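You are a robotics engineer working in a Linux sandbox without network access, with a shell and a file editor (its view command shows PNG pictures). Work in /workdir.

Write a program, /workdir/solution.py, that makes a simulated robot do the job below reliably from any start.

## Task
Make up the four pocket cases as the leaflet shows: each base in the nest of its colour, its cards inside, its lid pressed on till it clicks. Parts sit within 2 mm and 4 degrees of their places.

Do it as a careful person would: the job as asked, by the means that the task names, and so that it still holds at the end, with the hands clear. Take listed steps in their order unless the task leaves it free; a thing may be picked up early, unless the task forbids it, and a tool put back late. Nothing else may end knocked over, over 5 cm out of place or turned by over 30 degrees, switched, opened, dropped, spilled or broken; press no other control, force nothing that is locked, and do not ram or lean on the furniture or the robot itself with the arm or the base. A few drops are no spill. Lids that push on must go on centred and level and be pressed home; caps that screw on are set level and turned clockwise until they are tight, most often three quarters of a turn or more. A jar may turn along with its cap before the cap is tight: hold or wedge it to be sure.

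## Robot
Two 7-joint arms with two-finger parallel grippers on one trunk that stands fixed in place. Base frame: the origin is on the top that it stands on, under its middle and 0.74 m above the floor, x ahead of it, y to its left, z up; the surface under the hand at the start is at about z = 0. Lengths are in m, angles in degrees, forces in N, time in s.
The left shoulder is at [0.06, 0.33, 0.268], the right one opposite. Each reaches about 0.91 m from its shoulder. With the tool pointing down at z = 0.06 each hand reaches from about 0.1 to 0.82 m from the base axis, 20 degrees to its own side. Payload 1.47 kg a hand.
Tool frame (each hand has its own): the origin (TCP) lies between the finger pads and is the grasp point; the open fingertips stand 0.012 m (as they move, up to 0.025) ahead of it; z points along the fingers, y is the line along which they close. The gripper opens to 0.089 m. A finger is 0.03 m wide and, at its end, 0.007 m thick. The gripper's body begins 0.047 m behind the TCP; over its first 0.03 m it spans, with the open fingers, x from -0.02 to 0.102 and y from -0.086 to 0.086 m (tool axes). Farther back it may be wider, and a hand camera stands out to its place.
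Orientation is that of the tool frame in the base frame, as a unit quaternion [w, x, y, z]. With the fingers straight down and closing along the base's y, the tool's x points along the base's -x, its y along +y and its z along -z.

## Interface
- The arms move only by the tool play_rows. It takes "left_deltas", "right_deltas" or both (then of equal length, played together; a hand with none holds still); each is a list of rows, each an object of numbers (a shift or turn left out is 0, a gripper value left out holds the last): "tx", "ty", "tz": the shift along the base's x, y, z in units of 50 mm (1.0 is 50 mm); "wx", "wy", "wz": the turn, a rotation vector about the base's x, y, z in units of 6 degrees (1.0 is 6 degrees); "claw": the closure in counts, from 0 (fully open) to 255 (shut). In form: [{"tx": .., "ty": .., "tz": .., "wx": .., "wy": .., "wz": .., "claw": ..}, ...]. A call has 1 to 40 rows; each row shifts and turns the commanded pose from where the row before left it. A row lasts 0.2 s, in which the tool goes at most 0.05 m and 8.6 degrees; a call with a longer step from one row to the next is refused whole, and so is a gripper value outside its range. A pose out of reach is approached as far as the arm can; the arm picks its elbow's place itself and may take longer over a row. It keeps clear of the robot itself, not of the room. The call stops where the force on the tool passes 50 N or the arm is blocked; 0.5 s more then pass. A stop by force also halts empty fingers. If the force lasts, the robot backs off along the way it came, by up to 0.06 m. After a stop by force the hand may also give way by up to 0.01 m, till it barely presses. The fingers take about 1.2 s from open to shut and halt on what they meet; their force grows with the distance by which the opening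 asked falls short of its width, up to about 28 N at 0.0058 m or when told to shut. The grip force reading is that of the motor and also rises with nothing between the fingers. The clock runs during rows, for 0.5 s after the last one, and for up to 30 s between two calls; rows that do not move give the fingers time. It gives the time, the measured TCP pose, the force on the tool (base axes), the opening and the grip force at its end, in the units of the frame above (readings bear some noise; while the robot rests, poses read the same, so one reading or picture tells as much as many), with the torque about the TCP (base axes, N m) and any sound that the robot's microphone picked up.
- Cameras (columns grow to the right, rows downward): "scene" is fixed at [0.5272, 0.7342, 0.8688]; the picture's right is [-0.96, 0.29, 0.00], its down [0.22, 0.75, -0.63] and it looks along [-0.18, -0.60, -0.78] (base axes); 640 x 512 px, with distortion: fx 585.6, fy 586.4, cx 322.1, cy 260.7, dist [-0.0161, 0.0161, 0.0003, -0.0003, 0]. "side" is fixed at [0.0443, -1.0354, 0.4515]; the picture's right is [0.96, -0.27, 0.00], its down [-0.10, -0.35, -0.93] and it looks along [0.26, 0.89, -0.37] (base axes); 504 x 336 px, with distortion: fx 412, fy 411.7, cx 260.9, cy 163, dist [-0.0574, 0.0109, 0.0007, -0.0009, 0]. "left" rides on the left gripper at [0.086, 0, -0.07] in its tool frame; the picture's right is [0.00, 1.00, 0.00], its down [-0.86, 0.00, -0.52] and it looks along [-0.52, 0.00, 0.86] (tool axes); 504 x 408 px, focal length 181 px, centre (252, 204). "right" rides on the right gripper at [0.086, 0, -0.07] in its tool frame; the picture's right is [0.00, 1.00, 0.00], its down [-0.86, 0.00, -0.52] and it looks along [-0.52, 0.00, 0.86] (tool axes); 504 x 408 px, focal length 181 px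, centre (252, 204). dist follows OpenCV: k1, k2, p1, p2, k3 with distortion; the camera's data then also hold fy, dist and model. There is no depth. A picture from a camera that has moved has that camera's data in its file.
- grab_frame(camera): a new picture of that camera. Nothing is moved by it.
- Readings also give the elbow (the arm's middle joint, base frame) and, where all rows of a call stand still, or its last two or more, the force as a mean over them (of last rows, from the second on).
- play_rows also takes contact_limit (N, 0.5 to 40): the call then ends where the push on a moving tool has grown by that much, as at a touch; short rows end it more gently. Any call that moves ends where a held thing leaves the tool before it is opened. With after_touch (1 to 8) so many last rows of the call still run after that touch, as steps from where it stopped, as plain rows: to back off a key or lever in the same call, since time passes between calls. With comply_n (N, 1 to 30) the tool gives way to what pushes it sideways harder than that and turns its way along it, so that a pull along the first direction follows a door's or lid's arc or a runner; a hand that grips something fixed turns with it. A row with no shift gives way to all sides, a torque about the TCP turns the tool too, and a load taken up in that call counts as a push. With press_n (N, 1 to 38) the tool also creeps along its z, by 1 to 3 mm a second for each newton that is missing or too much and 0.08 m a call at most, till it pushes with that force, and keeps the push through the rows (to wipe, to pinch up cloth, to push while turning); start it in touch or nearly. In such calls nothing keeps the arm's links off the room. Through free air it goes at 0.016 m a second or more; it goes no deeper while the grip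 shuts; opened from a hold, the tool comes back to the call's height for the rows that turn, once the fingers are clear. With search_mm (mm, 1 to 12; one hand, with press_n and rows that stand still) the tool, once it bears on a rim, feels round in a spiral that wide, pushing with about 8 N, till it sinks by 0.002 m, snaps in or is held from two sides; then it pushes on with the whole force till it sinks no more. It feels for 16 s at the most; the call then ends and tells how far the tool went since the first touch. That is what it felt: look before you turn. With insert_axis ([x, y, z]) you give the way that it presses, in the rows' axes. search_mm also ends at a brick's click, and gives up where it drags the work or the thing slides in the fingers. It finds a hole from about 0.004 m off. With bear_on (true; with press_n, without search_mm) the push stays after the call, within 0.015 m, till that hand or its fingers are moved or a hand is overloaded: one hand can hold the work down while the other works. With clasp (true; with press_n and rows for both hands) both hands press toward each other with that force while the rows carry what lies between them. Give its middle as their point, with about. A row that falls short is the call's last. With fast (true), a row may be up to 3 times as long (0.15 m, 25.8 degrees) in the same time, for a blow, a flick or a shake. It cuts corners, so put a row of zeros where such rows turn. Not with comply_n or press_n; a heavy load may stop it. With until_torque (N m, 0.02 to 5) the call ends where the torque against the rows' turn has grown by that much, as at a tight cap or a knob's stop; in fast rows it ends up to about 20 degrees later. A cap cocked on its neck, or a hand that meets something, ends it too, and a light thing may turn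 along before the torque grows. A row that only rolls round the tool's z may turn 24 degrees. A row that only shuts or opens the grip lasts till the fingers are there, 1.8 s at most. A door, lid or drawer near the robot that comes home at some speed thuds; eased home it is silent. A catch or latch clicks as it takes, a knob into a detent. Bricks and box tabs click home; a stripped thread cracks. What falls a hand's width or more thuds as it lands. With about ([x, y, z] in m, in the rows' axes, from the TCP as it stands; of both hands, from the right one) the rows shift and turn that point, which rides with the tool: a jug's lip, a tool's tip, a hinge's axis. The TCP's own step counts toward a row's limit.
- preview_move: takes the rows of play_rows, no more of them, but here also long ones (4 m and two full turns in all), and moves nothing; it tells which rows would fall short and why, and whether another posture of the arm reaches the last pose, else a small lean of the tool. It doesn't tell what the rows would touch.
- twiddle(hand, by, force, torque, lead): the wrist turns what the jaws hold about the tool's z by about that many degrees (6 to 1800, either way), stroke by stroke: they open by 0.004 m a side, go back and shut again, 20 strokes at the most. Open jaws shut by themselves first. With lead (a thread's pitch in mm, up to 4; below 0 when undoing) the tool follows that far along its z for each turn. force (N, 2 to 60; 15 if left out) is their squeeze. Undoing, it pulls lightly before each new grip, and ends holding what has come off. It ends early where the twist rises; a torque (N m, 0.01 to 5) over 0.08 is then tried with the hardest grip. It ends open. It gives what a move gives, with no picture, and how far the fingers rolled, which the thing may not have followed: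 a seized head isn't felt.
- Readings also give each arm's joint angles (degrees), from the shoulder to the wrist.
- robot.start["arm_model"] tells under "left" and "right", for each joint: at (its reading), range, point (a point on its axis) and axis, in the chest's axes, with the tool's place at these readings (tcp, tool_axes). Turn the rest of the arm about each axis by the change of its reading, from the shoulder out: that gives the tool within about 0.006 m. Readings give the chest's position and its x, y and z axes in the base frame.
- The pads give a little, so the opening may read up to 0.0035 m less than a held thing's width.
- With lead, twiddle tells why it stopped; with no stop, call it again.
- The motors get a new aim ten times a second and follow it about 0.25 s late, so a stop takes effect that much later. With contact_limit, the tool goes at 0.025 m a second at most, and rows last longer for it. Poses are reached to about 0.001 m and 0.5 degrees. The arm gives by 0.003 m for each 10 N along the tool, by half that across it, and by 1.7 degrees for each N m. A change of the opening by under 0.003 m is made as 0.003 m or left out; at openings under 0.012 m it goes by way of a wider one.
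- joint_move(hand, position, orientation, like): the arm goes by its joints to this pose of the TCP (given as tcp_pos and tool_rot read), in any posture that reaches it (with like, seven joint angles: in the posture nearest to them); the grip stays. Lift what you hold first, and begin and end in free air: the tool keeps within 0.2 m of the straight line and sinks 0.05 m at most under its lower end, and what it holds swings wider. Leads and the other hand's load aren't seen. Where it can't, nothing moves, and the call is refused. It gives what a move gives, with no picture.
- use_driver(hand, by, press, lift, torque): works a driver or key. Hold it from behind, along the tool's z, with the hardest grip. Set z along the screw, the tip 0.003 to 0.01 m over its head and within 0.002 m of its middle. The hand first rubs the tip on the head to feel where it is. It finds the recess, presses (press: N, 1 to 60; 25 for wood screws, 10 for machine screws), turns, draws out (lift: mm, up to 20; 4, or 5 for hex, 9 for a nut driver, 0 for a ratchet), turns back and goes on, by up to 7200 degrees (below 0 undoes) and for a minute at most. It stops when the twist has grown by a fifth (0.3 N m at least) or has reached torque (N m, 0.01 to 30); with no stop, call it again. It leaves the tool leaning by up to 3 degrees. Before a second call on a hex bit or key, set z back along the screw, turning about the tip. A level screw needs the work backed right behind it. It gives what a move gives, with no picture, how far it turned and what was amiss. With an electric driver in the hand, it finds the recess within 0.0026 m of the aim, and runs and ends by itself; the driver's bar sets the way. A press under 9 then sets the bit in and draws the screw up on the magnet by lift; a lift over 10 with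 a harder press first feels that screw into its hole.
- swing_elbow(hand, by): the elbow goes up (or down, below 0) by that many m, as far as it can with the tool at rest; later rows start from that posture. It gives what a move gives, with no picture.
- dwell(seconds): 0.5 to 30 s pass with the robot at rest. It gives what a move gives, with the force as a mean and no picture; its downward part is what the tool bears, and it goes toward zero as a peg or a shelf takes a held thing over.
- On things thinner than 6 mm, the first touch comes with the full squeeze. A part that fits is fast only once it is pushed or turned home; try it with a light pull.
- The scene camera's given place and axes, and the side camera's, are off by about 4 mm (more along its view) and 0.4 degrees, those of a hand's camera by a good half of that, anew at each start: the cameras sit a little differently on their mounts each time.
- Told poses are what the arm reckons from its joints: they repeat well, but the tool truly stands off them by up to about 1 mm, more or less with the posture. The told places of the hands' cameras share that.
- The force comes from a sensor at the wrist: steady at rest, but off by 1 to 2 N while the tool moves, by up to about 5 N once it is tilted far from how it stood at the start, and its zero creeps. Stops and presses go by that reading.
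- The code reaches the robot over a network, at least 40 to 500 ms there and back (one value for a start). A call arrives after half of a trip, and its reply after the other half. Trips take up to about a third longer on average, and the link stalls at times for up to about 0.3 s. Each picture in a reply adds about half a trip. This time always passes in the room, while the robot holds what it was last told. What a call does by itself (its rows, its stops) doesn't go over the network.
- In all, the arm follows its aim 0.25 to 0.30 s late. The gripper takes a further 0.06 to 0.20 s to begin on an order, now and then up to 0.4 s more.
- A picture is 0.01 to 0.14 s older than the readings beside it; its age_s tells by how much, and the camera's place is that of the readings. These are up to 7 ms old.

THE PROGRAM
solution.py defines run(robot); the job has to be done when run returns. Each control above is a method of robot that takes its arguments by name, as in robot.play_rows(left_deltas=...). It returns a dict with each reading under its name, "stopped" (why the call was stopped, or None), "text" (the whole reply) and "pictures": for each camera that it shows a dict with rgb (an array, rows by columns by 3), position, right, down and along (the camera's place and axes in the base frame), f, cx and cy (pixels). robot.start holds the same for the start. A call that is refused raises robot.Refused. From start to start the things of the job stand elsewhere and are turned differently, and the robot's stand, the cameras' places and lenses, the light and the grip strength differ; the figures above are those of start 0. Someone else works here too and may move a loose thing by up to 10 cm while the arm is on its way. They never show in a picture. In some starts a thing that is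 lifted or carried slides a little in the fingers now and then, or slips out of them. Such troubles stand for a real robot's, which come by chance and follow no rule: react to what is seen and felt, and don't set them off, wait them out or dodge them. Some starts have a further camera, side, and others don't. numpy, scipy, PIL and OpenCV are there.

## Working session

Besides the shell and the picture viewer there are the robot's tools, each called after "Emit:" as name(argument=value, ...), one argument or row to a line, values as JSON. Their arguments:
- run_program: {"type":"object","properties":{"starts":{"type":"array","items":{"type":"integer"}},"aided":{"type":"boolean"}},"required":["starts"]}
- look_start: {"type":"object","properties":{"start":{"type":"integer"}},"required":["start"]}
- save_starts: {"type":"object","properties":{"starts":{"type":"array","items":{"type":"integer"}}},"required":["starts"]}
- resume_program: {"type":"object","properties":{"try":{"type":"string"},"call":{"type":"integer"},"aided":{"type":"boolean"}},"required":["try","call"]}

Start 0 reads:
time_s: 0.0
left_tcp_pos: [0.4628, 0.0224, 0.2665]
left_tool_rot: [0.0, -0.002, 1.0, 0.0]
left_ft_force: [0.0, 0.0, 0.0]
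left_moment: [0.0, 0.0, 0.0]
left_opening: 0.0888
left_grasp_force: 0.1
left_joint angles: [24.1, 6.0, 14.0, 103.6, -1.6, 70.5, -141.3]
left_elbow: [0.129, 0.285, 0.554]
right_tcp_pos: [0.4815, -0.4177, 0.3079]
right_tool_rot: [0.0, 0.002, 1.0, 0.002]
right_ft_force: [0.0, 0.0, 0.0]
right_moment: [0.0, 0.0, 0.0]
right_opening: 0.0888
right_grasp_force: 0.0
right_joint angles: [-56.7, -12.7, 40.4, 113.8, 8.6, 76.2, 161.1]
right_elbow: [0.0739, -0.2902, 0.5627]
chest position: [-0.0001, -0.0002, 0.268]
chest axes: [[1.0, 0.0, 0.0], [0.0, 1.0, 0.0], [0.0, 0.0, 1.0]]
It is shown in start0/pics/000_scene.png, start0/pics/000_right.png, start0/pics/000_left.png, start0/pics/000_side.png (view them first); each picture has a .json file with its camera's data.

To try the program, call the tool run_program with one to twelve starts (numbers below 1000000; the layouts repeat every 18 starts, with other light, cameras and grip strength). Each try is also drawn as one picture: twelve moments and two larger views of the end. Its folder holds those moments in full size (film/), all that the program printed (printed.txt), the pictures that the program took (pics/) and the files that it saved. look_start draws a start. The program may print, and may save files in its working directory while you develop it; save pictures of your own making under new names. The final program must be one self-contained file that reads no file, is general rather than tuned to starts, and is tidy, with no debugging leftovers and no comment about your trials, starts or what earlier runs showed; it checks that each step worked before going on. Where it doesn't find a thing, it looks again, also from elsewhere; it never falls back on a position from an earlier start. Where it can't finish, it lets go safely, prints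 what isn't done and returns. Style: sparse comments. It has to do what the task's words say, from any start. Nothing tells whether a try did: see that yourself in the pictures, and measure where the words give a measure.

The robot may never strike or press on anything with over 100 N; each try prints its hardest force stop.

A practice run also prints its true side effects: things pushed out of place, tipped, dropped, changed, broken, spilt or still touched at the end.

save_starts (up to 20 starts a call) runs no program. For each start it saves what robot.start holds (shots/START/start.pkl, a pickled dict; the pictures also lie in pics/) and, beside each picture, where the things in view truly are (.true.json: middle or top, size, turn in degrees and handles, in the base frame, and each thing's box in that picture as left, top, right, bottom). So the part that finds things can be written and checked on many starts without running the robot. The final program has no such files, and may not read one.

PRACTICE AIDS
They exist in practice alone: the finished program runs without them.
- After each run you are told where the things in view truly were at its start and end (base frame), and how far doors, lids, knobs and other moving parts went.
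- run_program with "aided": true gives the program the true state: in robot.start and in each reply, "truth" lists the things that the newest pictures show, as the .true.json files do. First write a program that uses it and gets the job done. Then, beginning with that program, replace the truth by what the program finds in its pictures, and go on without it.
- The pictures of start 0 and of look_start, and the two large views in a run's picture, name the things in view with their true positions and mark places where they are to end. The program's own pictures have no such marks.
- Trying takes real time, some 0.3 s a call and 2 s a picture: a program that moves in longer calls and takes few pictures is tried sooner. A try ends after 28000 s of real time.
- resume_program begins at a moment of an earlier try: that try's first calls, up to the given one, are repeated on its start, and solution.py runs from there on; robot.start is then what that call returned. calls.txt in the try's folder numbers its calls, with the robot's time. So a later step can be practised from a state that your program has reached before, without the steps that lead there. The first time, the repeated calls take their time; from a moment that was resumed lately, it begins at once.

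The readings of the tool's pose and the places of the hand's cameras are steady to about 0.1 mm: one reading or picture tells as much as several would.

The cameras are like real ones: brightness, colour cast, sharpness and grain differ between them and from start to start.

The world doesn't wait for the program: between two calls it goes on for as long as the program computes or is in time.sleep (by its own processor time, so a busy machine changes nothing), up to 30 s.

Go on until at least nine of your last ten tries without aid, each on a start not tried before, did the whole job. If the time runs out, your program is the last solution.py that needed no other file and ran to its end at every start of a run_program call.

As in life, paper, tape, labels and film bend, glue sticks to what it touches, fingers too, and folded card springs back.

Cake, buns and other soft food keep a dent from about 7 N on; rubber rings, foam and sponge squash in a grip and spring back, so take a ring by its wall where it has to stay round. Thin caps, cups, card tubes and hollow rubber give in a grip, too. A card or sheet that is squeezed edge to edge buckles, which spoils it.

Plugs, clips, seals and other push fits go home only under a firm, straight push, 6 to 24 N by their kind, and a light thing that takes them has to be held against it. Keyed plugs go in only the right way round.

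```bash
cd /workdir; ls -laR . | head -50; cat start0/pics/*.json; nproc; free -g; python3 -c "import cv2, scipy, numpy; print(cv2.__version__, scipy.__version__, numpy.__version__)"
```

```text
.:
total 16
drwxr-xr-x  4 agent agent 4096 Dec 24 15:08 .
drwxr-xr-x 22 root  root  4096 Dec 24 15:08 ..
drwxr-xr-x  2 agent agent 4096 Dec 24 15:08 pics
drwxr-xr-x  3 agent agent 4096 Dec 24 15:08 start0

./pics:
total 8
drwxr-xr-x 2 agent agent 4096 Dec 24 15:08 .
drwxr-xr-x 4 agent agent 4096 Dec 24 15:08 ..

./start0:
total 12
drwxr-xr-x 3 agent agent 4096 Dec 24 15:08 .
drwxr-xr-x 4 agent agent 4096 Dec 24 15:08 ..
drwxr-xr-x 2 agent agent 4096 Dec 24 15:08 pics

./start0/pics:
total 1368
drwxr-xr-x 2 agent agent   4096 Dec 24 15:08 .
drwxr-xr-x 3 agent agent   4096 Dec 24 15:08 ..
-rw-r--r-- 1 agent agent    194 Jan  1  1970 000_left.json
-rw-r--r-- 1 agent agent 317513 Jan  1  1970 000_left.png
-rw-r--r-- 1 agent agent    196 Jan  1  1970 000_right.json
-rw-r--r-- 1 agent agent 306932 Jan  1  1970 000_right.png
-rw-r--r-- 1 agent agent    276 Jan  1  1970 000_scene.json
-rw-r--r-- 1 agent agent 471984 Jan  1  1970 000_scene.png
-rw-r--r-- 1 agent agent    276 Jan  1  1970 000_side.json
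-rw-r--r-- 1 agent agent 271017 Jan  1  1970 000_side.png
{"position": [0.3773, 0.0226, 0.3365], "right": [-0.0029, 1.0, 0.0018], "down": [0.8553, 0.0015, 0.5182], "along": [0.5182, 0.003, -0.8553], "f": 180.9, "cx": 252.0, "cy": 204.0, "age_s": 0.031}{"position": [0.3959, -0.4178, 0.3784], "right": [0.0034, 1.0, 0.0055], "down": [0.8558, -0.0057, 0.5172], "along": [0.5172, 0.0029, -0.8559], "f": 180.9, "cx": 252.0, "cy": 204.0, "age_s": 0.042}{"position": [0.5272, 0.7342, 0.8688], "right": [-0.9577, 0.2876, 0.0], "down": [0.2242, 0.7464, -0.6266], "along": [-0.1802, -0.6001, -0.7794], "f": 585.6, "cx": 322.1, "cy": 260.7, "fy": 586.4, "dist": [-0.0161, 0.0161, 0.0003, -0.0003, 0], "model": "radial", "age_s": 0.11}{"position": [0.0443, -1.0354, 0.4515], "right": [0.9616, -0.2745, 0.0], "down": [-0.1009, -0.3535, -0.93], "along": [0.2552, 0.8943, -0.3677], "f": 412.0, "cx": 260.9, "cy": 163.0, "fy": 411.7, "dist": [-0.0574, 0.0109, 0.0007, -0.0009, 0], "model": "radial", "age_s": 0.099}2
               total        used        free      shared  buff/cache   available
Mem:               3           0           3           0           0           3
Swap:              0           0           0
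4.12.0 1.16.1 2.3.5
```

View /workdir/start0/pics/000_scene.png

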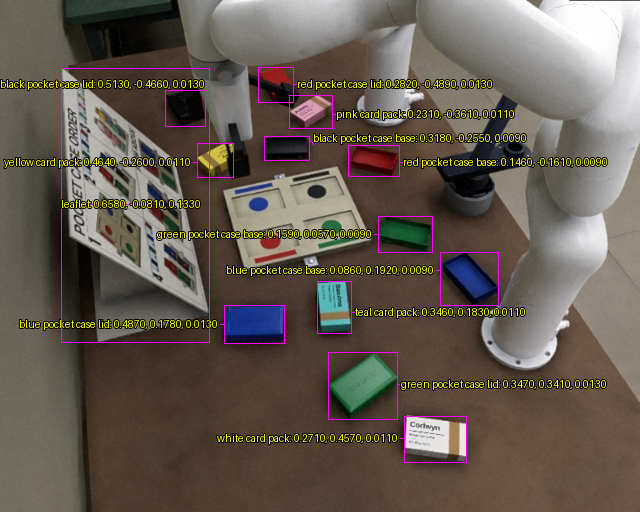

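View /workdir/start0/pics/000_right.png

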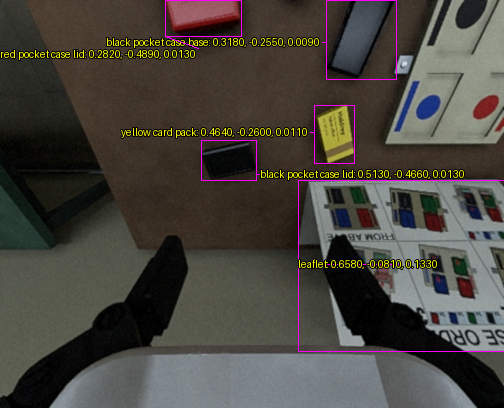

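View /workdir/start0/pics/000_left.png

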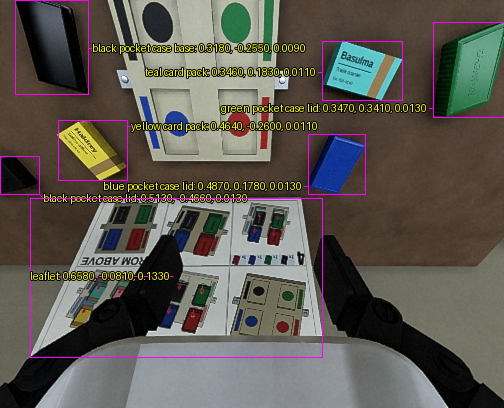

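View /workdir/start0/pics/000_side.png

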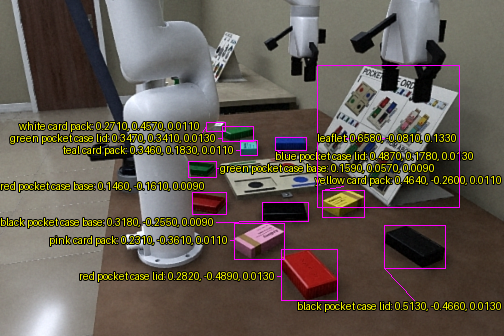

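Emit:
save_starts(
  starts=[0,1,2,3,4,5,6,7,8,9,10,11,12,13,14,15,16,17],
)

```text
shots/0: start.pkl, pics/000_scene.true.json, pics/000_right.true.json, pics/000_left.true.json, pics/000_side.true.json
shots/1: start.pkl, pics/000_scene.true.json, pics/000_right.true.json, pics/000_left.true.json, pics/000_side.true.json
shots/2: start.pkl, pics/000_scene.true.json, pics/000_right.true.json, pics/000_left.true.json, pics/000_side.true.json
shots/3: start.pkl, pics/000_scene.true.json, pics/000_right.true.json, pics/000_left.true.json, pics/000_side.true.json
shots/4: start.pkl, pics/000_scene.true.json, pics/000_right.true.json, pics/000_left.true.json, pics/000_side.true.json
shots/5: start.pkl, pics/000_scene.true.json, pics/000_right.true.json, pics/000_left.true.json, pics/000_side.true.json
shots/6: start.pkl, pics/000_scene.true.json, pics/000_right.true.json, pics/000_left.true.json, pics/000_side.true.json
shots/7: start.pkl, pics/000_scene.true.json, pics/000_right.true.json, pics/000_left.true.json, pics/000_side.true.json
shots/8: start.pkl, pics/000_scene.true.json, pics/000_right.true.json, pics/000_left.true.json, pics/000_side.true.json
shots/9: start.pkl, pics/000_scene.true.json, pics/000_right.true.json, pics/000_left.true.json, pics/000_side.true.json
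shots/10: start.pkl, pics/000_scene.true.json, pics/000_right.true.json, pics/000_left.true.json, pics/000_side.true.json
shots/11: start.pkl, pics/000_scene.true.json, pics/000_right.true.json, pics/000_left.true.json, pics/000_side.true.json
shots/12: start.pkl, pics/000_scene.true.json, pics/000_right.true.json, pics/000_left.true.json, pics/000_side.true.json
shots/13: start.pkl, pics/000_scene.true.json, pics/000_right.true.json, pics/000_left.true.json, pics/000_side.true.json
shots/14: start.pkl, pics/000_scene.true.json, pics/000_right.true.json, pics/000_left.true.json, pics/000_side.true.json
shots/15: start.pkl, pics/000_scene.true.json, pics/000_right.true.json, pics/000_left.true.json, pics/000_side.true.json
shots/16: start.pkl, pics/000_scene.true.json, pics/000_right.true.json, pics/000_left.true.json, pics/000_side.true.json
shots/17: start.pkl, pics/000_scene.true.json, pics/000_right.true.json, pics/000_left.true.json, pics/000_side.true.json
```

```bash
cd /workdir; ls shots/0 shots/0/pics shots/1/pics; cat shots/0/pics/000_scene.true.json; python3 -c "
import pickle
d=pickle.load(open('shots/0/start.pkl','rb'))
for k,v in d.items():
    if k=='pictures':
        for c,p in v.items(): print(c,{a:(b.shape if a=='rgb' else b) for a,b in p.items()})
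    else: print(k,':',v)
"
```

```text
shots/0:
pics
start.pkl

shots/0/pics:
000_left.json
000_left.png
000_left.true.json
000_right.json
000_right.png
000_right.true.json
000_scene.json
000_scene.png
000_scene.true.json
000_side.json
000_side.png
000_side.true.json

shots/1/pics:
000_left.json
000_left.png
000_left.true.json
000_right.json
000_right.png
000_right.true.json
000_scene.json
000_scene.png
000_scene.true.json
000_side.json
000_side.png
000_side.true.json
{"time_s": 0.0, "things": [{"name": "red pocket case base", "centre": [0.146, -0.161, 0.009], "size": [0.059, 0.099, 0.017], "yaw": -124.0, "tilt": 0, "foot_top_z": [0.0, 0.017], "box": [348, 145, 399, 176]}, {"name": "white card pack", "centre": [0.271, 0.457, 0.011], "size": [0.05, 0.09, 0.022], "yaw": 65.0, "tilt": 0, "foot_top_z": [0.0, 0.022], "box": [404, 416, 466, 462]}, {"name": "blue pocket case base", "centre": [0.086, 0.192, 0.009], "size": [0.059, 0.099, 0.017], "yaw": 13.0, "tilt": 0, "foot_top_z": [0.0, 0.017], "box": [440, 252, 498, 305]}, {"name": "yellow card pack", "centre": [0.464, -0.26, 0.011], "size": [0.05, 0.09, 0.022], "yaw": -66.0, "tilt": 0, "foot_top_z": [0.0, 0.022], "box": [197, 143, 233, 177]}, {"name": "green pocket case base", "centre": [0.159, 0.057, 0.009], "size": [0.059, 0.099, 0.017], "yaw": 57.0, "tilt": 0, "foot_top_z": [0.0, 0.017], "box": [378, 216, 432, 252]}, {"name": "pink card pack", "centre": [0.231, -0.361, 0.011], "size": [0.05, 0.09, 0.022], "yaw": 118.0, "tilt": 0, "foot_top_z": [0.0, 0.022], "box": [289, 95, 332, 128]}, {"name": "black pocket case base", "centre": [0.318, -0.255, 0.009], "size": [0.059, 0.099, 0.017], "yaw": -104.0, "tilt": 0, "foot_top_z": [0.0, 0.017], "box": [264, 136, 309, 160]}, {"name": "teal card pack", "centre": [0.346, 0.183, 0.011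], "size": [0.05, 0.09, 0.022], "yaw": -12.0, "tilt": 0, "foot_top_z": [0.0, 0.022], "box": [317, 281, 351, 333]}, {"name": "red pocket case lid", "centre": [0.282, -0.489, 0.013], "size": [0.059, 0.099, 0.025], "yaw": -172.0, "tilt": 0, "foot_top_z": [0.0, 0.025], "box": [258, 67, 293, 102]}, {"name": "blue pocket case lid", "centre": [0.487, 0.178, 0.013], "size": [0.059, 0.099, 0.025], "yaw": -105.0, "tilt": 0, "foot_top_z": [0.0, 0.025], "box": [224, 305, 284, 343]}, {"name": "green pocket case lid", "centre": [0.347, 0.341, 0.013], "size": [0.059, 0.099, 0.025], "yaw": -69.0, "tilt": 0, "foot_top_z": [0.0, 0.025], "box": [328, 352, 397, 419]}, {"name": "black pocket case lid", "centre": [0.513, -0.466, 0.013], "size": [0.059, 0.099, 0.025], "yaw": 13.0, "tilt": 0, "foot_top_z": [0.0, 0.025], "box": [165, 90, 205, 126]}, {"name": "leaflet", "centre": [0.658, -0.081, 0.133], "size": [0.42, 0.193, 0.265], "yaw": -90.0, "tilt": 0, "foot_top_z": [0.0, 0.265], "box": [61, 68, 209, 342]}]}stopped : None
text : time_s: 0.0
left_tcp_pos: [0.4628, 0.0224, 0.2665]
left_tool_rot: [0.0, -0.002, 1.0, 0.0]
left_ft_force: [0.0, 0.0, 0.0]
left_moment: [0.0, 0.0, 0.0]
left_opening: 0.0888
left_grasp_force: 0.1
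left_joint angles: [24.1, 6.0, 14.0, 103.6, -1.6, 70.5, -141.3]
left_elbow: [0.129, 0.285, 0.554]
right_tcp_pos: [0.4815, -0.4177, 0.3079]
right_tool_rot: [0.0, 0.002, 1.0, 0.002]
right_ft_force: [0.0, 0.0, 0.0]
right_moment: [0.0, 0.0, 0.0]
right_opening: 0.0888
right_grasp_force: 0.0
right_joint angles: [-56.7, -12.7, 40.4, 113.8, 8.6, 76.2, 161.1]
right_elbow: [0.0739, -0.2902, 0.5627]
chest position: [-0.0001, -0.0002, 0.268]
chest axes: [[1.0, 0.0, 0.0], [0.0, 1.0, 0.0], [0.0, 0.0, 1.0]]
time_s : 0.0
left_tcp_pos : [0.4628, 0.0224, 0.2665]
left_tool_rot : [0.0, -0.002, 1.0, 0.0]
left_ft_force : [0.0, 0.0, 0.0]
left_moment : [0.0, 0.0, 0.0]
left_opening : 0.0888
left_grasp_force : 0.1
left_joint angles : [24.1, 6.0, 14.0, 103.6, -1.6, 70.5, -141.3]
left_elbow : [0.129, 0.285, 0.554]
right_tcp_pos : [0.4815, -0.4177, 0.3079]
right_tool_rot : [0.0, 0.002, 1.0, 0.002]
right_ft_force : [0.0, 0.0, 0.0]
right_moment : [0.0, 0.0, 0.0]
right_opening : 0.0888
right_grasp_force : 0.0
right_joint angles : [-56.7, -12.7, 40.4, 113.8, 8.6, 76.2, 161.1]
right_elbow : [0.0739, -0.2902, 0.5627]
chest position : [-0.0001, -0.0002, 0.268]
chest axes : [[1.0, 0.0, 0.0], [0.0, 1.0, 0.0], [0.0, 0.0, 1.0]]
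scene {'position': array([0.5272, 0.7342, 0.8688]), 'right': array([-0.9577,  0.2876,  0.    ]), 'down': array([ 0.2242,  0.7464, -0.6266]), 'along': array([-0.1802, -0.6001, -0.7794]), 'f': 585.6, 'cx': 322.1, 'cy': 260.7, 'fy': 586.4, 'dist': array([-0.0161,  0.0161,  0.0003, -0.0003,  0.    ]), 'model': 'radial', 'age_s': 0.11, 'rgb': (512, 640, 3)}
right {'position': array([ 0.3959, -0.4178,  0.3784]), 'right': array([0.0034, 1.    , 0.0055]), 'down': array([ 0.8558, -0.0057,  0.5172]), 'along': array([ 0.5172,  0.0029, -0.8559]), 'f': 180.9, 'cx': 252.0, 'cy': 204.0, 'age_s': 0.042, 'rgb': (408, 504, 3)}
left {'position': array([0.3773, 0.0226, 0.3365]), 'right': array([-0.0029,  1.    ,  0.0018]), 'down': array([0.8553, 0.0015, 0.5182]), 'along': array([ 0.5182,  0.003 , -0.8553]), 'f': 180.9, 'cx': 252.0, 'cy': 204.0, 'age_s': 0.031, 'rgb': (408, 504, 3)}
side {'position': array([ 0.0443, -1.0354,  0.4515]), 'right': array([ 0.9616, -0.2745,  0.    ]), 'down': array([-0.1009, -0.3535, -0.93  ]), 'along': array([ 0.2552,  0.8943, -0.3677]), 'f': 412.0, 'cx': 260.9, 'cy': 163.0, 'fy': 411.7, 'dist': array([-0.0574,  0.0109,  0.0007, -0.0009,  0.    ]), 'model': 'radial', 'age_s': 0.099, 'rgb': (336, 504, 3)}
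arm_model : {'left': {'at': [24.09, 5.98, 14.02, 103.64, -1.58, 70.54, -141.27], 'range': [[-175.0, 175.0], [-116.0, 118.0], [-175.0, 175.0], [-3.0, 181.0], [-175.0, 175.0], [-95.0, 178.0], [-175.0, 175.0]], 'point': [[0.06, 0.33, 0.0], [0.06, 0.33, 0.0], [0.0879, 0.3175, 0.2914], [0.1289, 0.2853, 0.2861], [0.403, 0.0696, 0.2452], [0.403, 0.0696, 0.2452], [0.4625, 0.0222, 0.1483]], 'axis': [[0.0, 0.0, -1.0], [0.4081, 0.9129, 0.0], [-0.0951, 0.0425, -0.9946], [0.6159, 0.7874, -0.0252], [-0.7376, 0.5876, 0.3327], [0.6233, 0.782, 0.0007], [-0.0008, -0.0003, 1.0]], 'slides': [False, False, False, False, False, False, False], 'tcp': [0.4626, 0.0223, -0.0015], 'tool_axes': [[-1.0, -0.003, -0.0008], [-0.003, 1.0, 0.0003], [0.0008, 0.0003, -1.0]]}, 'right': {'at': [-56.66, -12.73, 40.39, 113.78, 8.64, 76.23, 161.12], 'range': [[-175.0, 175.0], [-116.0, 118.0], [-175.0, 175.0], [-3.0, 181.0], [-175.0, 175.0], [-95.0, 178.0], [-175.0, 175.0]], 'point': [[0.06, -0.33, 0.0], [0.06, -0.33, 0.0], [0.0245, -0.2761, 0.2858], [0.0744, -0.29, 0.2946], [0.4098, -0.3935, 0.287], [0.4098, -0.3935, 0.287], [0.4816, -0.4179, 0.1898]], 'axis': [[0.0, 0.0, 1.0], [0.8354, 0.5497, 0.0], [-0.1211, 0.1841, 0.9754], [0.2889, 0.9467, -0.1428], [0.9179, -0.3162, -0.2397], [0.3265, 0.9452, 0.0032], [-0.0006, 0.0036, -1.0]], 'slides': [False, False, False, False, False, False, False], 'tcp': [0.4815, -0.4174, 0.04], 'tool_axes': [[-1.0, 0.003, 0.0007], [0.003, 1.0, 0.0036], [-0.0006, 0.0036, -1.0]]}}
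```

```bash
cd /workdir; python3 -c "
import pickle,cv2,numpy as np,json
ims=[]
for s in range(18):
    d=pickle.load(open(f'shots/{s}/start.pkl','rb'))
    ims.append(d['pictures']['scene']['rgb'][:,:,::-1])
    print(s,list(d['pictures']),d['pictures']['scene']['position'],d['left_tcp_pos'],d['right_tcp_pos'],d['chest position'])
for k in range(3):
    a=ims[k*6:k*6+6]
    cv2.imwrite(f'm{k}.png',np.vstack([np.hstack(a[:3]),np.hstack(a[3:])]))
for s in range(18):
    th={}
    for c in ['scene','left','right','side']:
        try:
            for t in json.load(open(f'shots/{s}/pics/000_{c}.true.json'))['things']: th[t['name']]=t
        except FileNotFoundError: pass
    print('---',s,len(th))
    for n,t in sorted(th.items(),key=lambda a:a[0][::-1]): print('  ',n,t['centre'],t['size'],t['yaw'],t['tilt'])
"
```

```text
0 ['scene', 'right', 'left', 'side'] [0.5272 0.7342 0.8688] [0.4628, 0.0224, 0.2665] [0.4815, -0.4177, 0.3079] [-0.0001, -0.0002, 0.268]
1 ['scene', 'right', 'left', 'side'] [ 0.4929 -0.7495  0.8652] [0.3779, 0.1026, 0.2936] [0.3589, -0.1565, 0.3401] [0.0001, -0.0, 0.2682]
2 ['scene', 'right', 'left', 'side'] [0.0396 0.924  0.7012] [0.426, 0.1806, 0.2986] [0.4338, -0.1603, 0.2859] [0.0, 0.0, 0.2681]
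3 ['scene', 'right', 'left', 'side'] [0.2758 1.0744 0.6802] [0.3578, 0.2938, 0.3269] [0.3776, -0.1045, 0.3105] [0.0, -0.0001, 0.2679]
4 ['scene', 'right', 'left', 'side'] [-1.0366 -1.5465  1.3849] [0.4625, -0.002, 0.314] [0.3419, -0.4845, 0.2665] [-0.0002, 0.0, 0.268]
5 ['scene', 'right', 'left', 'side'] [-0.5108 -0.9319  1.0236] [0.4543, -0.088, 0.299] [0.3691, -0.4021, 0.3468] [-0.0, 0.0001, 0.268]
6 ['scene', 'right', 'left', 'side'] [0.4074 0.8399 0.897 ] [0.375, 0.1127, 0.3382] [0.4233, -0.1859, 0.2923] [0.0001, 0.0002, 0.2681]
7 ['scene', 'right', 'left', 'side'] [0.538  1.2623 0.9898] [0.1367, 0.7234, 0.3139] [0.5183, -0.0217, 0.2541] [0.0001, -0.0, 0.268]
8 ['scene', 'right', 'left', 'side'] [0.5844 0.7951 0.8166] [0.3429, 0.189, 0.3401] [0.5455, -0.0949, 0.247] [-0.0002, 0.0001, 0.268]
9 ['scene', 'right', 'left', 'side'] [-0.1404 -0.4498  1.0144] [0.4542, 0.0884, 0.2497] [0.4127, -0.3048, 0.2591] [0.0002, 0.0, 0.268]
10 ['scene', 'right', 'left', 'side'] [-0.178   0.2677  0.9664] [0.4613, -0.0418, 0.2171] [0.4584, -0.448, 0.2401] [0.0001, -0.0001, 0.268]
11 ['scene', 'right', 'left', 'side'] [0.2497 0.878  0.8182] [0.3532, 0.1693, 0.3245] [0.3676, -0.1334, 0.3086] [0.0, 0.0001, 0.268]
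12 ['scene', 'right', 'left', 'side'] [0.5445 1.3485 0.8891] [0.4205, 0.1944, 0.2847] [0.4466, -0.1207, 0.2829] [-0.0, -0.0003, 0.268]
13 ['scene', 'right', 'left', 'side'] [ 0.3855 -1.3387  0.8867] [0.4626, 0.0013, 0.3011] [0.4418, -0.3649, 0.2933] [0.0, -0.0, 0.2681]
14 ['scene', 'right', 'left', 'side'] [0.363  0.747  0.8134] [0.4627, 0.0018, 0.3211] [0.3233, -0.4438, 0.2827] [0.0, 0.0002, 0.268]
15 ['scene', 'right', 'left', 'side'] [0.3474 0.8052 0.7529] [0.497, 0.1098, 0.2439] [0.3865, -0.254, 0.3115] [0.0, -0.0001, 0.268]
16 ['scene', 'right', 'left', 'side'] [0.5607 0.9261 0.8634] [0.344, 0.3098, 0.3331] [0.4571, -0.0725, 0.2427] [0.0001, 0.0001, 0.2679]
17 ['scene', 'right', 'left', 'side'] [ 0.5026 -0.8391  0.9813] [0.4543, -0.0891, 0.2464] [0.0687, -0.7304, 0.33] [0.0, -0.0, 0.2681]
--- 0 13
   red pocket case lid [0.282, -0.489, 0.013] [0.059, 0.099, 0.025] -172.0 0
   blue pocket case lid [0.487, 0.178, 0.013] [0.059, 0.099, 0.025] -105.0 0
   black pocket case lid [0.513, -0.466, 0.013] [0.059, 0.099, 0.025] 13.0 0
   green pocket case lid [0.347, 0.341, 0.013] [0.059, 0.099, 0.025] -69.0 0
   red pocket case base [0.146, -0.161, 0.009] [0.059, 0.099, 0.017] -124.0 0
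   blue pocket case base [0.086, 0.192, 0.009] [0.059, 0.099, 0.017] 13.0 0
   black pocket case base [0.318, -0.255, 0.009] [0.059, 0.099, 0.017] -104.0 0
   green pocket case base [0.159, 0.057, 0.009] [0.059, 0.099, 0.017] 57.0 0
   white card pack [0.271, 0.457, 0.011] [0.05, 0.09, 0.022] 65.0 0
   pink card pack [0.231, -0.361, 0.011] [0.05, 0.09, 0.022] 118.0 0
   teal card pack [0.346, 0.183, 0.011] [0.05, 0.09, 0.022] -12.0 0
   yellow card pack [0.464, -0.26, 0.011] [0.05, 0.09, 0.022] -66.0 0
   leaflet [0.658, -0.081, 0.133] [0.42, 0.193, 0.265] -90.0 0
--- 1 13
   red pocket case lid [0.202, -0.418, 0.013] [0.059, 0.099, 0.025] 136.0 0
   blue pocket case lid [0.403, 0.417, 0.013] [0.059, 0.099, 0.025] -161.0 0
   black pocket case lid [0.405, -0.444, 0.013] [0.059, 0.099, 0.025] -43.0 0
   green pocket case lid [0.132, 0.458, 0.013] [0.059, 0.099, 0.025] 36.0 0
   red pocket case base [0.27, -0.186, 0.009] [0.059, 0.099, 0.017] -88.0 0
   blue pocket case base [0.144, 0.209, 0.009] [0.059, 0.099, 0.017] -138.0 0
   black pocket case base [0.401, -0.13, 0.009] [0.059, 0.099, 0.017] -101.0 0
   green pocket case base [0.437, 0.221, 0.009] [0.059, 0.099, 0.017] -171.0 0
   white card pack [0.576, 0.298, 0.011] [0.05, 0.09, 0.022] -142.0 0
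   pink card pack [0.131, -0.194, 0.011] [0.05, 0.09, 0.022] -146.0 0
   teal card pack [0.312, 0.256, 0.011] [0.05, 0.09, 0.022] -168.0 0
   yellow card pack [0.398, -0.279, 0.011] [0.05, 0.09, 0.022] -71.0 0
   leaflet [0.633, -0.04, 0.133] [0.42, 0.193, 0.265] -86.0 0
--- 2 13
   red pocket case lid [0.22, -0.427, 0.013] [0.059, 0.099, 0.025] -26.0 0
   blue pocket case lid [0.346, 0.495, 0.013] [0.059, 0.099, 0.025] 136.0 0
   black pocket case lid [0.374, -0.469, 0.013] [0.059, 0.099, 0.025] 103.0 0
   green pocket case lid [0.109, 0.448, 0.013] [0.059, 0.099, 0.025] 122.0 0
   red pocket case base [0.114, -0.072, 0.009] [0.059, 0.099, 0.017] -3.0 0
   blue pocket case base [0.215, 0.229, 0.009] [0.059, 0.099, 0.017] 88.0 0
   black pocket case base [0.407, -0.174, 0.009] [0.059, 0.099, 0.017] -36.0 0
   green pocket case base [0.42, 0.225, 0.009] [0.059, 0.099, 0.017] -122.0 0
   white card pack [0.372, 0.347, 0.011] [0.05, 0.09, 0.022] -94.0 0
   pink card pack [0.215, -0.184, 0.011] [0.05, 0.09, 0.022] 99.0 0
   teal card pack [0.268, 0.352, 0.011] [0.05, 0.09, 0.022] -159.0 0
   yellow card pack [0.311, -0.297, 0.011] [0.05, 0.09, 0.022] -111.0 0
   leaflet [0.609, 0.06, 0.133] [0.42, 0.193, 0.265] -90.0 0
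--- 3 13
   red pocket case lid [0.148, 0.058, 0.013] [0.059, 0.099, 0.025] 22.0 0
   blue pocket case lid [0.461, 0.637, 0.013] [0.059, 0.099, 0.025] -107.0 0
   black pocket case lid [0.458, -0.196, 0.013] [0.059, 0.099, 0.025] 118.0 0
   green pocket case lid [0.194, 0.656, 0.013] [0.059, 0.099, 0.025] 15.0 0
   red pocket case base [0.326, -0.177, 0.009] [0.059, 0.099, 0.017] -88.0 0
   blue pocket case base [0.274, 0.344, 0.009] [0.059, 0.099, 0.017] 23.0 0
   black pocket case base [0.432, -0.055, 0.009] [0.059, 0.099, 0.017] -80.0 0
   green pocket case base [0.429, 0.343, 0.009] [0.059, 0.099, 0.017] -108.0 0
   white card pack [0.334, 0.583, 0.011] [0.05, 0.09, 0.022] 10.0 0
   pink card pack [0.277, -0.282, 0.011] [0.05, 0.09, 0.022] 165.0 0
   teal card pack [0.176, 0.412, 0.011] [0.05, 0.09, 0.022] 10.0 0
   yellow card pack [0.067, -0.204, 0.011] [0.05, 0.09, 0.022] 97.0 0
   leaflet [0.64, 0.071, 0.133] [0.42, 0.193, 0.265] -92.0 0
--- 4 13
   red pocket case lid [0.333, -0.624, 0.013] [0.059, 0.099, 0.025] -164.0 0
   blue pocket case lid [0.59, 0.26, 0.013] [0.059, 0.099, 0.025] -125.0 0
   black pocket case lid [0.455, -0.673, 0.013] [0.059, 0.099, 0.025] 7.0 0
   green pocket case lid [0.143, 0.145, 0.013] [0.059, 0.099, 0.025] 32.0 0
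   red pocket case base [0.286, -0.354, 0.009] [0.059, 0.099, 0.017] 102.0 0
   blue pocket case base [0.148, -0.002, 0.009] [0.059, 0.099, 0.017] -128.0 0
   black pocket case base [0.443, -0.343, 0.009] [0.059, 0.099, 0.017] -177.0 0
   green pocket case base [0.43, 0.057, 0.009] [0.059, 0.099, 0.017] 156.0 0
   white card pack [0.318, 0.182, 0.011] [0.05, 0.09, 0.022] 50.0 0
   pink card pack [0.252, -0.46, 0.011] [0.05, 0.09, 0.022] -85.0 0
   teal card pack [0.357, 0.304, 0.011] [0.05, 0.09, 0.022] -25.0 0
   yellow card pack [0.425, -0.515, 0.011] [0.05, 0.09, 0.022] -92.0 0
   leaflet [0.618, -0.14, 0.133] [0.42, 0.193, 0.265] -95.0 0
--- 5 13
   red pocket case lid [0.122, -0.45, 0.013] [0.059, 0.099, 0.025] 131.0 0
   blue pocket case lid [0.458, 0.227, 0.013] [0.059, 0.099, 0.025] 42.0 0
   black pocket case lid [0.427, -0.469, 0.013] [0.059, 0.099, 0.025] 2.0 0
   green pocket case lid [0.241, 0.27, 0.013] [0.059, 0.099, 0.025] -6.0 0
   red pocket case base [0.34, -0.379, 0.009] [0.059, 0.099, 0.017] -176.0 0
   blue pocket case base [0.17, -0.073, 0.009] [0.059, 0.099, 0.017] -5.0 0
   black pocket case base [0.466, -0.313, 0.009] [0.059, 0.099, 0.017] 50.0 0
   green pocket case base [0.414, 0.058, 0.009] [0.059, 0.099, 0.017] 156.0 0
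   white card pack [0.311, 0.09, 0.011] [0.05, 0.09, 0.022] -12.0 0
   pink card pack [0.425, -0.659, 0.011] [0.05, 0.09, 0.022] 47.0 0
   teal card pack [0.162, 0.088, 0.011] [0.05, 0.09, 0.022] 14.0 0
   yellow card pack [0.263, -0.634, 0.011] [0.05, 0.09, 0.022] 31.0 0
   leaflet [0.645, -0.149, 0.133] [0.42, 0.193, 0.265] -92.0 0
--- 6 13
   red pocket case lid [0.428, -0.489, 0.013] [0.059, 0.099, 0.025] -97.0 0
   blue pocket case lid [0.456, 0.473, 0.013] [0.059, 0.099, 0.025] -88.0 0
   black pocket case lid [0.382, -0.252, 0.013] [0.059, 0.099, 0.025] 155.0 0
   green pocket case lid [0.239, 0.376, 0.013] [0.059, 0.099, 0.025] 162.0 0
   red pocket case base [0.162, -0.076, 0.009] [0.059, 0.099, 0.017] -141.0 0
   blue pocket case base [0.134, 0.158, 0.009] [0.059, 0.099, 0.017] 86.0 0
   black pocket case base [0.439, -0.123, 0.009] [0.059, 0.099, 0.017] 95.0 0
   green pocket case base [0.369, 0.262, 0.009] [0.059, 0.099, 0.017] -88.0 0
   white card pack [0.499, 0.336, 0.011] [0.05, 0.09, 0.022] -29.0 0
   pink card pack [0.226, -0.21, 0.011] [0.05, 0.09, 0.022] 12.0 0
   teal card pack [0.423, 0.577, 0.011] [0.05, 0.09, 0.022] -96.0 0
   yellow card pack [0.259, -0.377, 0.011] [0.05, 0.09, 0.022] -34.0 0
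   leaflet [0.65, -0.005, 0.133] [0.42, 0.193, 0.265] -92.0 0
--- 7 13
   red pocket case lid [0.06, -0.14, 0.013] [0.059, 0.099, 0.025] 124.0 0
   blue pocket case lid [0.266, 0.519, 0.013] [0.059, 0.099, 0.025] -108.0 0
   black pocket case lid [0.097, 0.12, 0.013] [0.059, 0.099, 0.025] 161.0 0
   green pocket case lid [0.16, 0.66, 0.013] [0.059, 0.099, 0.025] -90.0 0
   red pocket case base [0.136, -0.009, 0.009] [0.059, 0.099, 0.017] -155.0 0
   blue pocket case base [0.26, 0.392, 0.009] [0.059, 0.099, 0.017] 150.0 0
   black pocket case base [0.371, -0.173, 0.009] [0.059, 0.099, 0.017] 4.0 0
   green pocket case base [0.403, 0.415, 0.009] [0.059, 0.099, 0.017] -97.0 0
   white card pack [0.484, 0.509, 0.011] [0.05, 0.09, 0.022] -71.0 0
   pink card pack [0.253, -0.101, 0.011] [0.05, 0.09, 0.022] -23.0 0
   teal card pack [0.118, 0.441, 0.011] [0.05, 0.09, 0.022] -100.0 0
   yellow card pack [0.358, -0.048, 0.011] [0.05, 0.09, 0.022] -135.0 0
   leaflet [0.589, 0.215, 0.133] [0.42, 0.193, 0.265] -94.0 0
--- 8 13
   red pocket case lid [0.227, -0.338, 0.013] [0.059, 0.099, 0.025] -133.0 0
   blue pocket case lid [0.409, 0.554, 0.013] [0.059, 0.099, 0.025] -91.0 0
   black pocket case lid [0.385, -0.392, 0.013] [0.059, 0.099, 0.025] -37.0 0
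   green pocket case lid [0.21, 0.529, 0.013] [0.059, 0.099, 0.025] 9.0 0
   red pocket case base [0.12, -0.096, 0.009] [0.059, 0.099, 0.017] 96.0 0
   blue pocket case base [0.215, 0.34, 0.009] [0.059, 0.099, 0.017] 41.0 0
   black pocket case base [0.286, -0.088, 0.009] [0.059, 0.099, 0.017] 18.0 0
   green pocket case base [0.362, 0.295, 0.009] [0.059, 0.099, 0.017] -87.0 0
   white card pack [0.433, 0.445, 0.011] [0.05, 0.09, 0.022] 169.0 0
   pink card pack [0.163, -0.198, 0.011] [0.05, 0.09, 0.022] -98.0 0
   teal card pack [0.019, 0.459, 0.011] [0.05, 0.09, 0.022] -1.0 0
   yellow card pack [0.356, -0.223, 0.011] [0.05, 0.09, 0.022] 35.0 0
   leaflet [0.588, 0.078, 0.133] [0.42, 0.193, 0.265] -95.0 0
--- 9 13
   red pocket case lid [0.356, -0.489, 0.013] [0.059, 0.099, 0.025] 143.0 0
   blue pocket case lid [0.423, 0.445, 0.013] [0.059, 0.099, 0.025] 145.0 0
   black pocket case lid [0.541, -0.375, 0.013] [0.059, 0.099, 0.025] -120.0 0
   green pocket case lid [0.298, 0.483, 0.013] [0.059, 0.099, 0.025] 8.0 0
   red pocket case base [0.193, -0.207, 0.009] [0.059, 0.099, 0.017] 69.0 0
   blue pocket case base [0.198, 0.108, 0.009] [0.059, 0.099, 0.017] -58.0 0
   black pocket case base [0.415, -0.224, 0.009] [0.059, 0.099, 0.017] -80.0 0
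   green pocket case base [0.441, 0.143, 0.009] [0.059, 0.099, 0.017] -123.0 0
   white card pack [0.429, 0.276, 0.011] [0.05, 0.09, 0.022] 142.0 0
   pink card pack [0.158, -0.067, 0.011] [0.05, 0.09, 0.022] -50.0 0
   teal card pack [0.218, 0.288, 0.011] [0.05, 0.09, 0.022] -111.0 0
   yellow card pack [0.315, -0.364, 0.011] [0.05, 0.09, 0.022] 71.0 0
   leaflet [0.649, 0.016, 0.133] [0.42, 0.193, 0.265] -86.0 0
--- 10 13
   red pocket case lid [0.221, -0.598, 0.013] [0.059, 0.099, 0.025] 132.0 0
   blue pocket case lid [0.543, 0.307, 0.013] [0.059, 0.099, 0.025] 28.0 0
   black pocket case lid [0.399, -0.64, 0.013] [0.059, 0.099, 0.025] 41.0 0
   green pocket case lid [0.12, 0.173, 0.013] [0.059, 0.099, 0.025] -71.0 0
   red pocket case base [0.319, -0.392, 0.009] [0.059, 0.099, 0.017] 175.0 0
   blue pocket case base [0.316, 0.016, 0.009] [0.059, 0.099, 0.017] -92.0 0
   black pocket case base [0.44, -0.338, 0.009] [0.059, 0.099, 0.017] -96.0 0
   green pocket case base [0.171, -0.105, 0.009] [0.059, 0.099, 0.017] 17.0 0
   white card pack [0.421, 0.132, 0.011] [0.05, 0.09, 0.022] 118.0 0
   pink card pack [0.199, -0.443, 0.011] [0.05, 0.09, 0.022] 36.0 0
   teal card pack [0.297, 0.125, 0.011] [0.05, 0.09, 0.022] -82.0 0
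   yellow card pack [0.423, -0.482, 0.011] [0.05, 0.09, 0.022] -26.0 0
   leaflet [0.643, -0.082, 0.133] [0.42, 0.193, 0.265] -87.0 0
--- 11 13
   red pocket case lid [0.205, -0.367, 0.013] [0.059, 0.099, 0.025] 24.0 0
   blue pocket case lid [0.421, 0.537, 0.013] [0.059, 0.099, 0.025] -22.0 0
   black pocket case lid [0.341, -0.424, 0.013] [0.059, 0.099, 0.025] -6.0 0
   green pocket case lid [0.234, 0.511, 0.013] [0.059, 0.099, 0.025] -173.0 0
   red pocket case base [0.112, -0.009, 0.009] [0.059, 0.099, 0.017] -176.0 0
   blue pocket case base [0.187, 0.248, 0.009] [0.059, 0.099, 0.017] 171.0 0
   black pocket case base [0.309, -0.156, 0.009] [0.059, 0.099, 0.017] -180.0 0
   green pocket case base [0.36, 0.229, 0.009] [0.059, 0.099, 0.017] 75.0 0
   white card pack [0.45, 0.399, 0.011] [0.05, 0.09, 0.022] 75.0 0
   pink card pack [0.036, -0.204, 0.011] [0.05, 0.09, 0.022] 57.0 0
   teal card pack [0.188, 0.372, 0.011] [0.05, 0.09, 0.022] -114.0 0
   yellow card pack [0.319, -0.259, 0.011] [0.05, 0.09, 0.022] -103.0 0
   leaflet [0.59, 0.071, 0.133] [0.42, 0.193, 0.265] -86.0 0
--- 12 13
   red pocket case lid [0.104, -0.193, 0.013] [0.059, 0.099, 0.025] -172.0 0
   blue pocket case lid [0.423, 0.524, 0.013] [0.059, 0.099, 0.025] -64.0 0
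   black pocket case lid [0.302, -0.179, 0.013] [0.059, 0.099, 0.025] 112.0 0
   green pocket case lid [0.362, 0.629, 0.013] [0.059, 0.099, 0.025] 101.0 0
   red pocket case base [0.556, -0.323, 0.009] [0.059, 0.099, 0.017] -89.0 0
   blue pocket case base [0.163, 0.165, 0.009] [0.059, 0.099, 0.017] 140.0 0
   black pocket case base [0.439, -0.083, 0.009] [0.059, 0.099, 0.017] -33.0 0
   green pocket case base [0.29, 0.435, 0.009] [0.059, 0.099, 0.017] -166.0 0
   white card pack [0.428, 0.365, 0.011] [0.05, 0.09, 0.022] 174.0 0
   pink card pack [0.124, 0.022, 0.011] [0.05, 0.09, 0.022] -53.0 0
   teal card pack [0.198, 0.473, 0.011] [0.05, 0.09, 0.022] 174.0 0
   yellow card pack [0.304, -0.035, 0.011] [0.05, 0.09, 0.022] -26.0 0
   leaflet [0.64, 0.12, 0.133] [0.42, 0.193, 0.265] -92.0 0
--- 13 13
   red pocket case lid [0.516, -0.55, 0.013] [0.059, 0.099, 0.025] 163.0 0
   blue pocket case lid [0.163, 0.194, 0.013] [0.059, 0.099, 0.025] -1.0 0
   black pocket case lid [0.724, -0.466, 0.013] [0.059, 0.099, 0.025] 40.0 0
   green pocket case lid [0.0, 0.125, 0.013] [0.059, 0.099, 0.025] 131.0 0
   red pocket case base [0.472, -0.391, 0.009] [0.059, 0.099, 0.017] 121.0 0
   blue pocket case base [0.191, -0.186, 0.009] [0.059, 0.099, 0.017] 124.0 0
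   black pocket case base [0.61, -0.333, 0.009] [0.059, 0.099, 0.017] 61.0 0
   green pocket case base [0.327, 0.003, 0.009] [0.059, 0.099, 0.017] 149.0 0
   white card pack [0.289, 0.125, 0.011] [0.05, 0.09, 0.022] 112.0 0
   pink card pack [0.371, -0.501, 0.011] [0.05, 0.09, 0.022] -134.0 0
   teal card pack [0.18, 0.023, 0.011] [0.05, 0.09, 0.022] -24.0 0
   yellow card pack [0.769, -0.263, 0.011] [0.05, 0.09, 0.022] 138.0 0
   leaflet [0.616, 0.0, 0.133] [0.42, 0.193, 0.265] -41.0 0
--- 14 13
   red pocket case lid [0.283, -0.54, 0.013] [0.059, 0.099, 0.025] 135.0 0
   blue pocket case lid [0.393, 0.34, 0.013] [0.059, 0.099, 0.025] -41.0 0
   black pocket case lid [0.581, -0.544, 0.013] [0.059, 0.099, 0.025] -98.0 0
   green pocket case lid [0.225, 0.237, 0.013] [0.059, 0.099, 0.025] -18.0 0
   red pocket case base [0.2, -0.324, 0.009] [0.059, 0.099, 0.017] -27.0 0
   blue pocket case base [0.258, 0.064, 0.009] [0.059, 0.099, 0.017] 97.0 0
   black pocket case base [0.326, -0.374, 0.009] [0.059, 0.099, 0.017] -145.0 0
   green pocket case base [0.392, 0.071, 0.009] [0.059, 0.099, 0.017] 112.0 0
   white card pack [0.459, 0.192, 0.011] [0.05, 0.09, 0.022] -53.0 0
   pink card pack [0.145, -0.463, 0.011] [0.05, 0.09, 0.022] -156.0 0
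   teal card pack [0.095, 0.035, 0.011] [0.05, 0.09, 0.022] -174.0 0
   yellow card pack [0.48, -0.436, 0.011] [0.05, 0.09, 0.022] -22.0 0
   leaflet [0.62, -0.136, 0.133] [0.42, 0.193, 0.265] -100.0 0
--- 15 13
   red pocket case lid [0.174, -0.548, 0.013] [0.059, 0.099, 0.025] 104.0 0
   blue pocket case lid [0.443, 0.407, 0.013] [0.059, 0.099, 0.025] 26.0 0
   black pocket case lid [0.53, -0.462, 0.013] [0.059, 0.099, 0.025] 173.0 0
   green pocket case lid [0.187, 0.383, 0.013] [0.059, 0.099, 0.025] 31.0 0
   red pocket case base [0.096, -0.217, 0.009] [0.059, 0.099, 0.017] -78.0 0
   blue pocket case base [0.169, 0.087, 0.009] [0.059, 0.099, 0.017] -90.0 0
   black pocket case base [0.232, -0.245, 0.009] [0.059, 0.099, 0.017] -169.0 0
   green pocket case base [0.411, 0.144, 0.009] [0.059, 0.099, 0.017] 29.0 0
   white card pack [0.406, 0.257, 0.011] [0.05, 0.09, 0.022] -82.0 0
   pink card pack [0.252, -0.384, 0.011] [0.05, 0.09, 0.022] -178.0 0
   teal card pack [0.193, 0.24, 0.011] [0.05, 0.09, 0.022] -78.0 0
   yellow card pack [0.457, -0.26, 0.011] [0.05, 0.09, 0.022] 2.0 0
   leaflet [0.646, -0.092, 0.133] [0.42, 0.193, 0.265] -87.0 0
--- 16 13
   red pocket case lid [0.154, -0.2, 0.013] [0.059, 0.099, 0.025] -148.0 0
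   blue pocket case lid [0.436, 0.638, 0.013] [0.059, 0.099, 0.025] 36.0 0
   black pocket case lid [0.472, -0.316, 0.013] [0.059, 0.099, 0.025] 168.0 0
   green pocket case lid [0.185, 0.507, 0.013] [0.059, 0.099, 0.025] -137.0 0
   red pocket case base [0.108, 0.077, 0.009] [0.059, 0.099, 0.017] -98.0 0
   blue pocket case base [0.239, 0.306, 0.009] [0.059, 0.099, 0.017] 73.0 0
   black pocket case base [0.44, -0.096, 0.009] [0.059, 0.099, 0.017] -126.0 0
   green pocket case base [0.429, 0.343, 0.009] [0.059, 0.099, 0.017] 8.0 0
   white card pack [0.459, 0.482, 0.011] [0.05, 0.09, 0.022] -113.0 0
   pink card pack [0.292, -0.158, 0.011] [0.05, 0.09, 0.022] 161.0 0
   teal card pack [0.337, 0.446, 0.011] [0.05, 0.09, 0.022] -17.0 0
   yellow card pack [0.291, -0.313, 0.011] [0.05, 0.09, 0.022] 121.0 0
   leaflet [0.638, 0.276, 0.133] [0.42, 0.193, 0.265] -93.0 0
--- 17 13
   red pocket case lid [0.239, -0.73, 0.013] [0.059, 0.099, 0.025] -16.0 0
   blue pocket case lid [0.422, 0.243, 0.013] [0.059, 0.099, 0.025] 19.0 0
   black pocket case lid [0.485, -0.582, 0.013] [0.059, 0.099, 0.025] 114.0 0
   green pocket case lid [0.252, 0.147, 0.013] [0.059, 0.099, 0.025] -89.0 0
   red pocket case base [0.224, -0.436, 0.009] [0.059, 0.099, 0.017] 179.0 0
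   blue pocket case base [0.099, -0.181, 0.009] [0.059, 0.099, 0.017] 133.0 0
   black pocket case base [0.41, -0.475, 0.009] [0.059, 0.099, 0.017] -92.0 0
   green pocket case base [0.385, -0.049, 0.009] [0.059, 0.099, 0.017] -136.0 0
   white card pack [0.268, 0.25, 0.011] [0.05, 0.09, 0.022] -103.0 0
   pink card pack [0.103, -0.469, 0.011] [0.05, 0.09, 0.022] -134.0 0
   teal card pack [0.126, 0.031, 0.011] [0.05, 0.09, 0.022] 145.0 0
   yellow card pack [0.308, -0.577, 0.011] [0.05, 0.09, 0.022] 37.0 0
   leaflet [0.627, -0.139, 0.133] [0.42, 0.193, 0.265] -97.0 0
```

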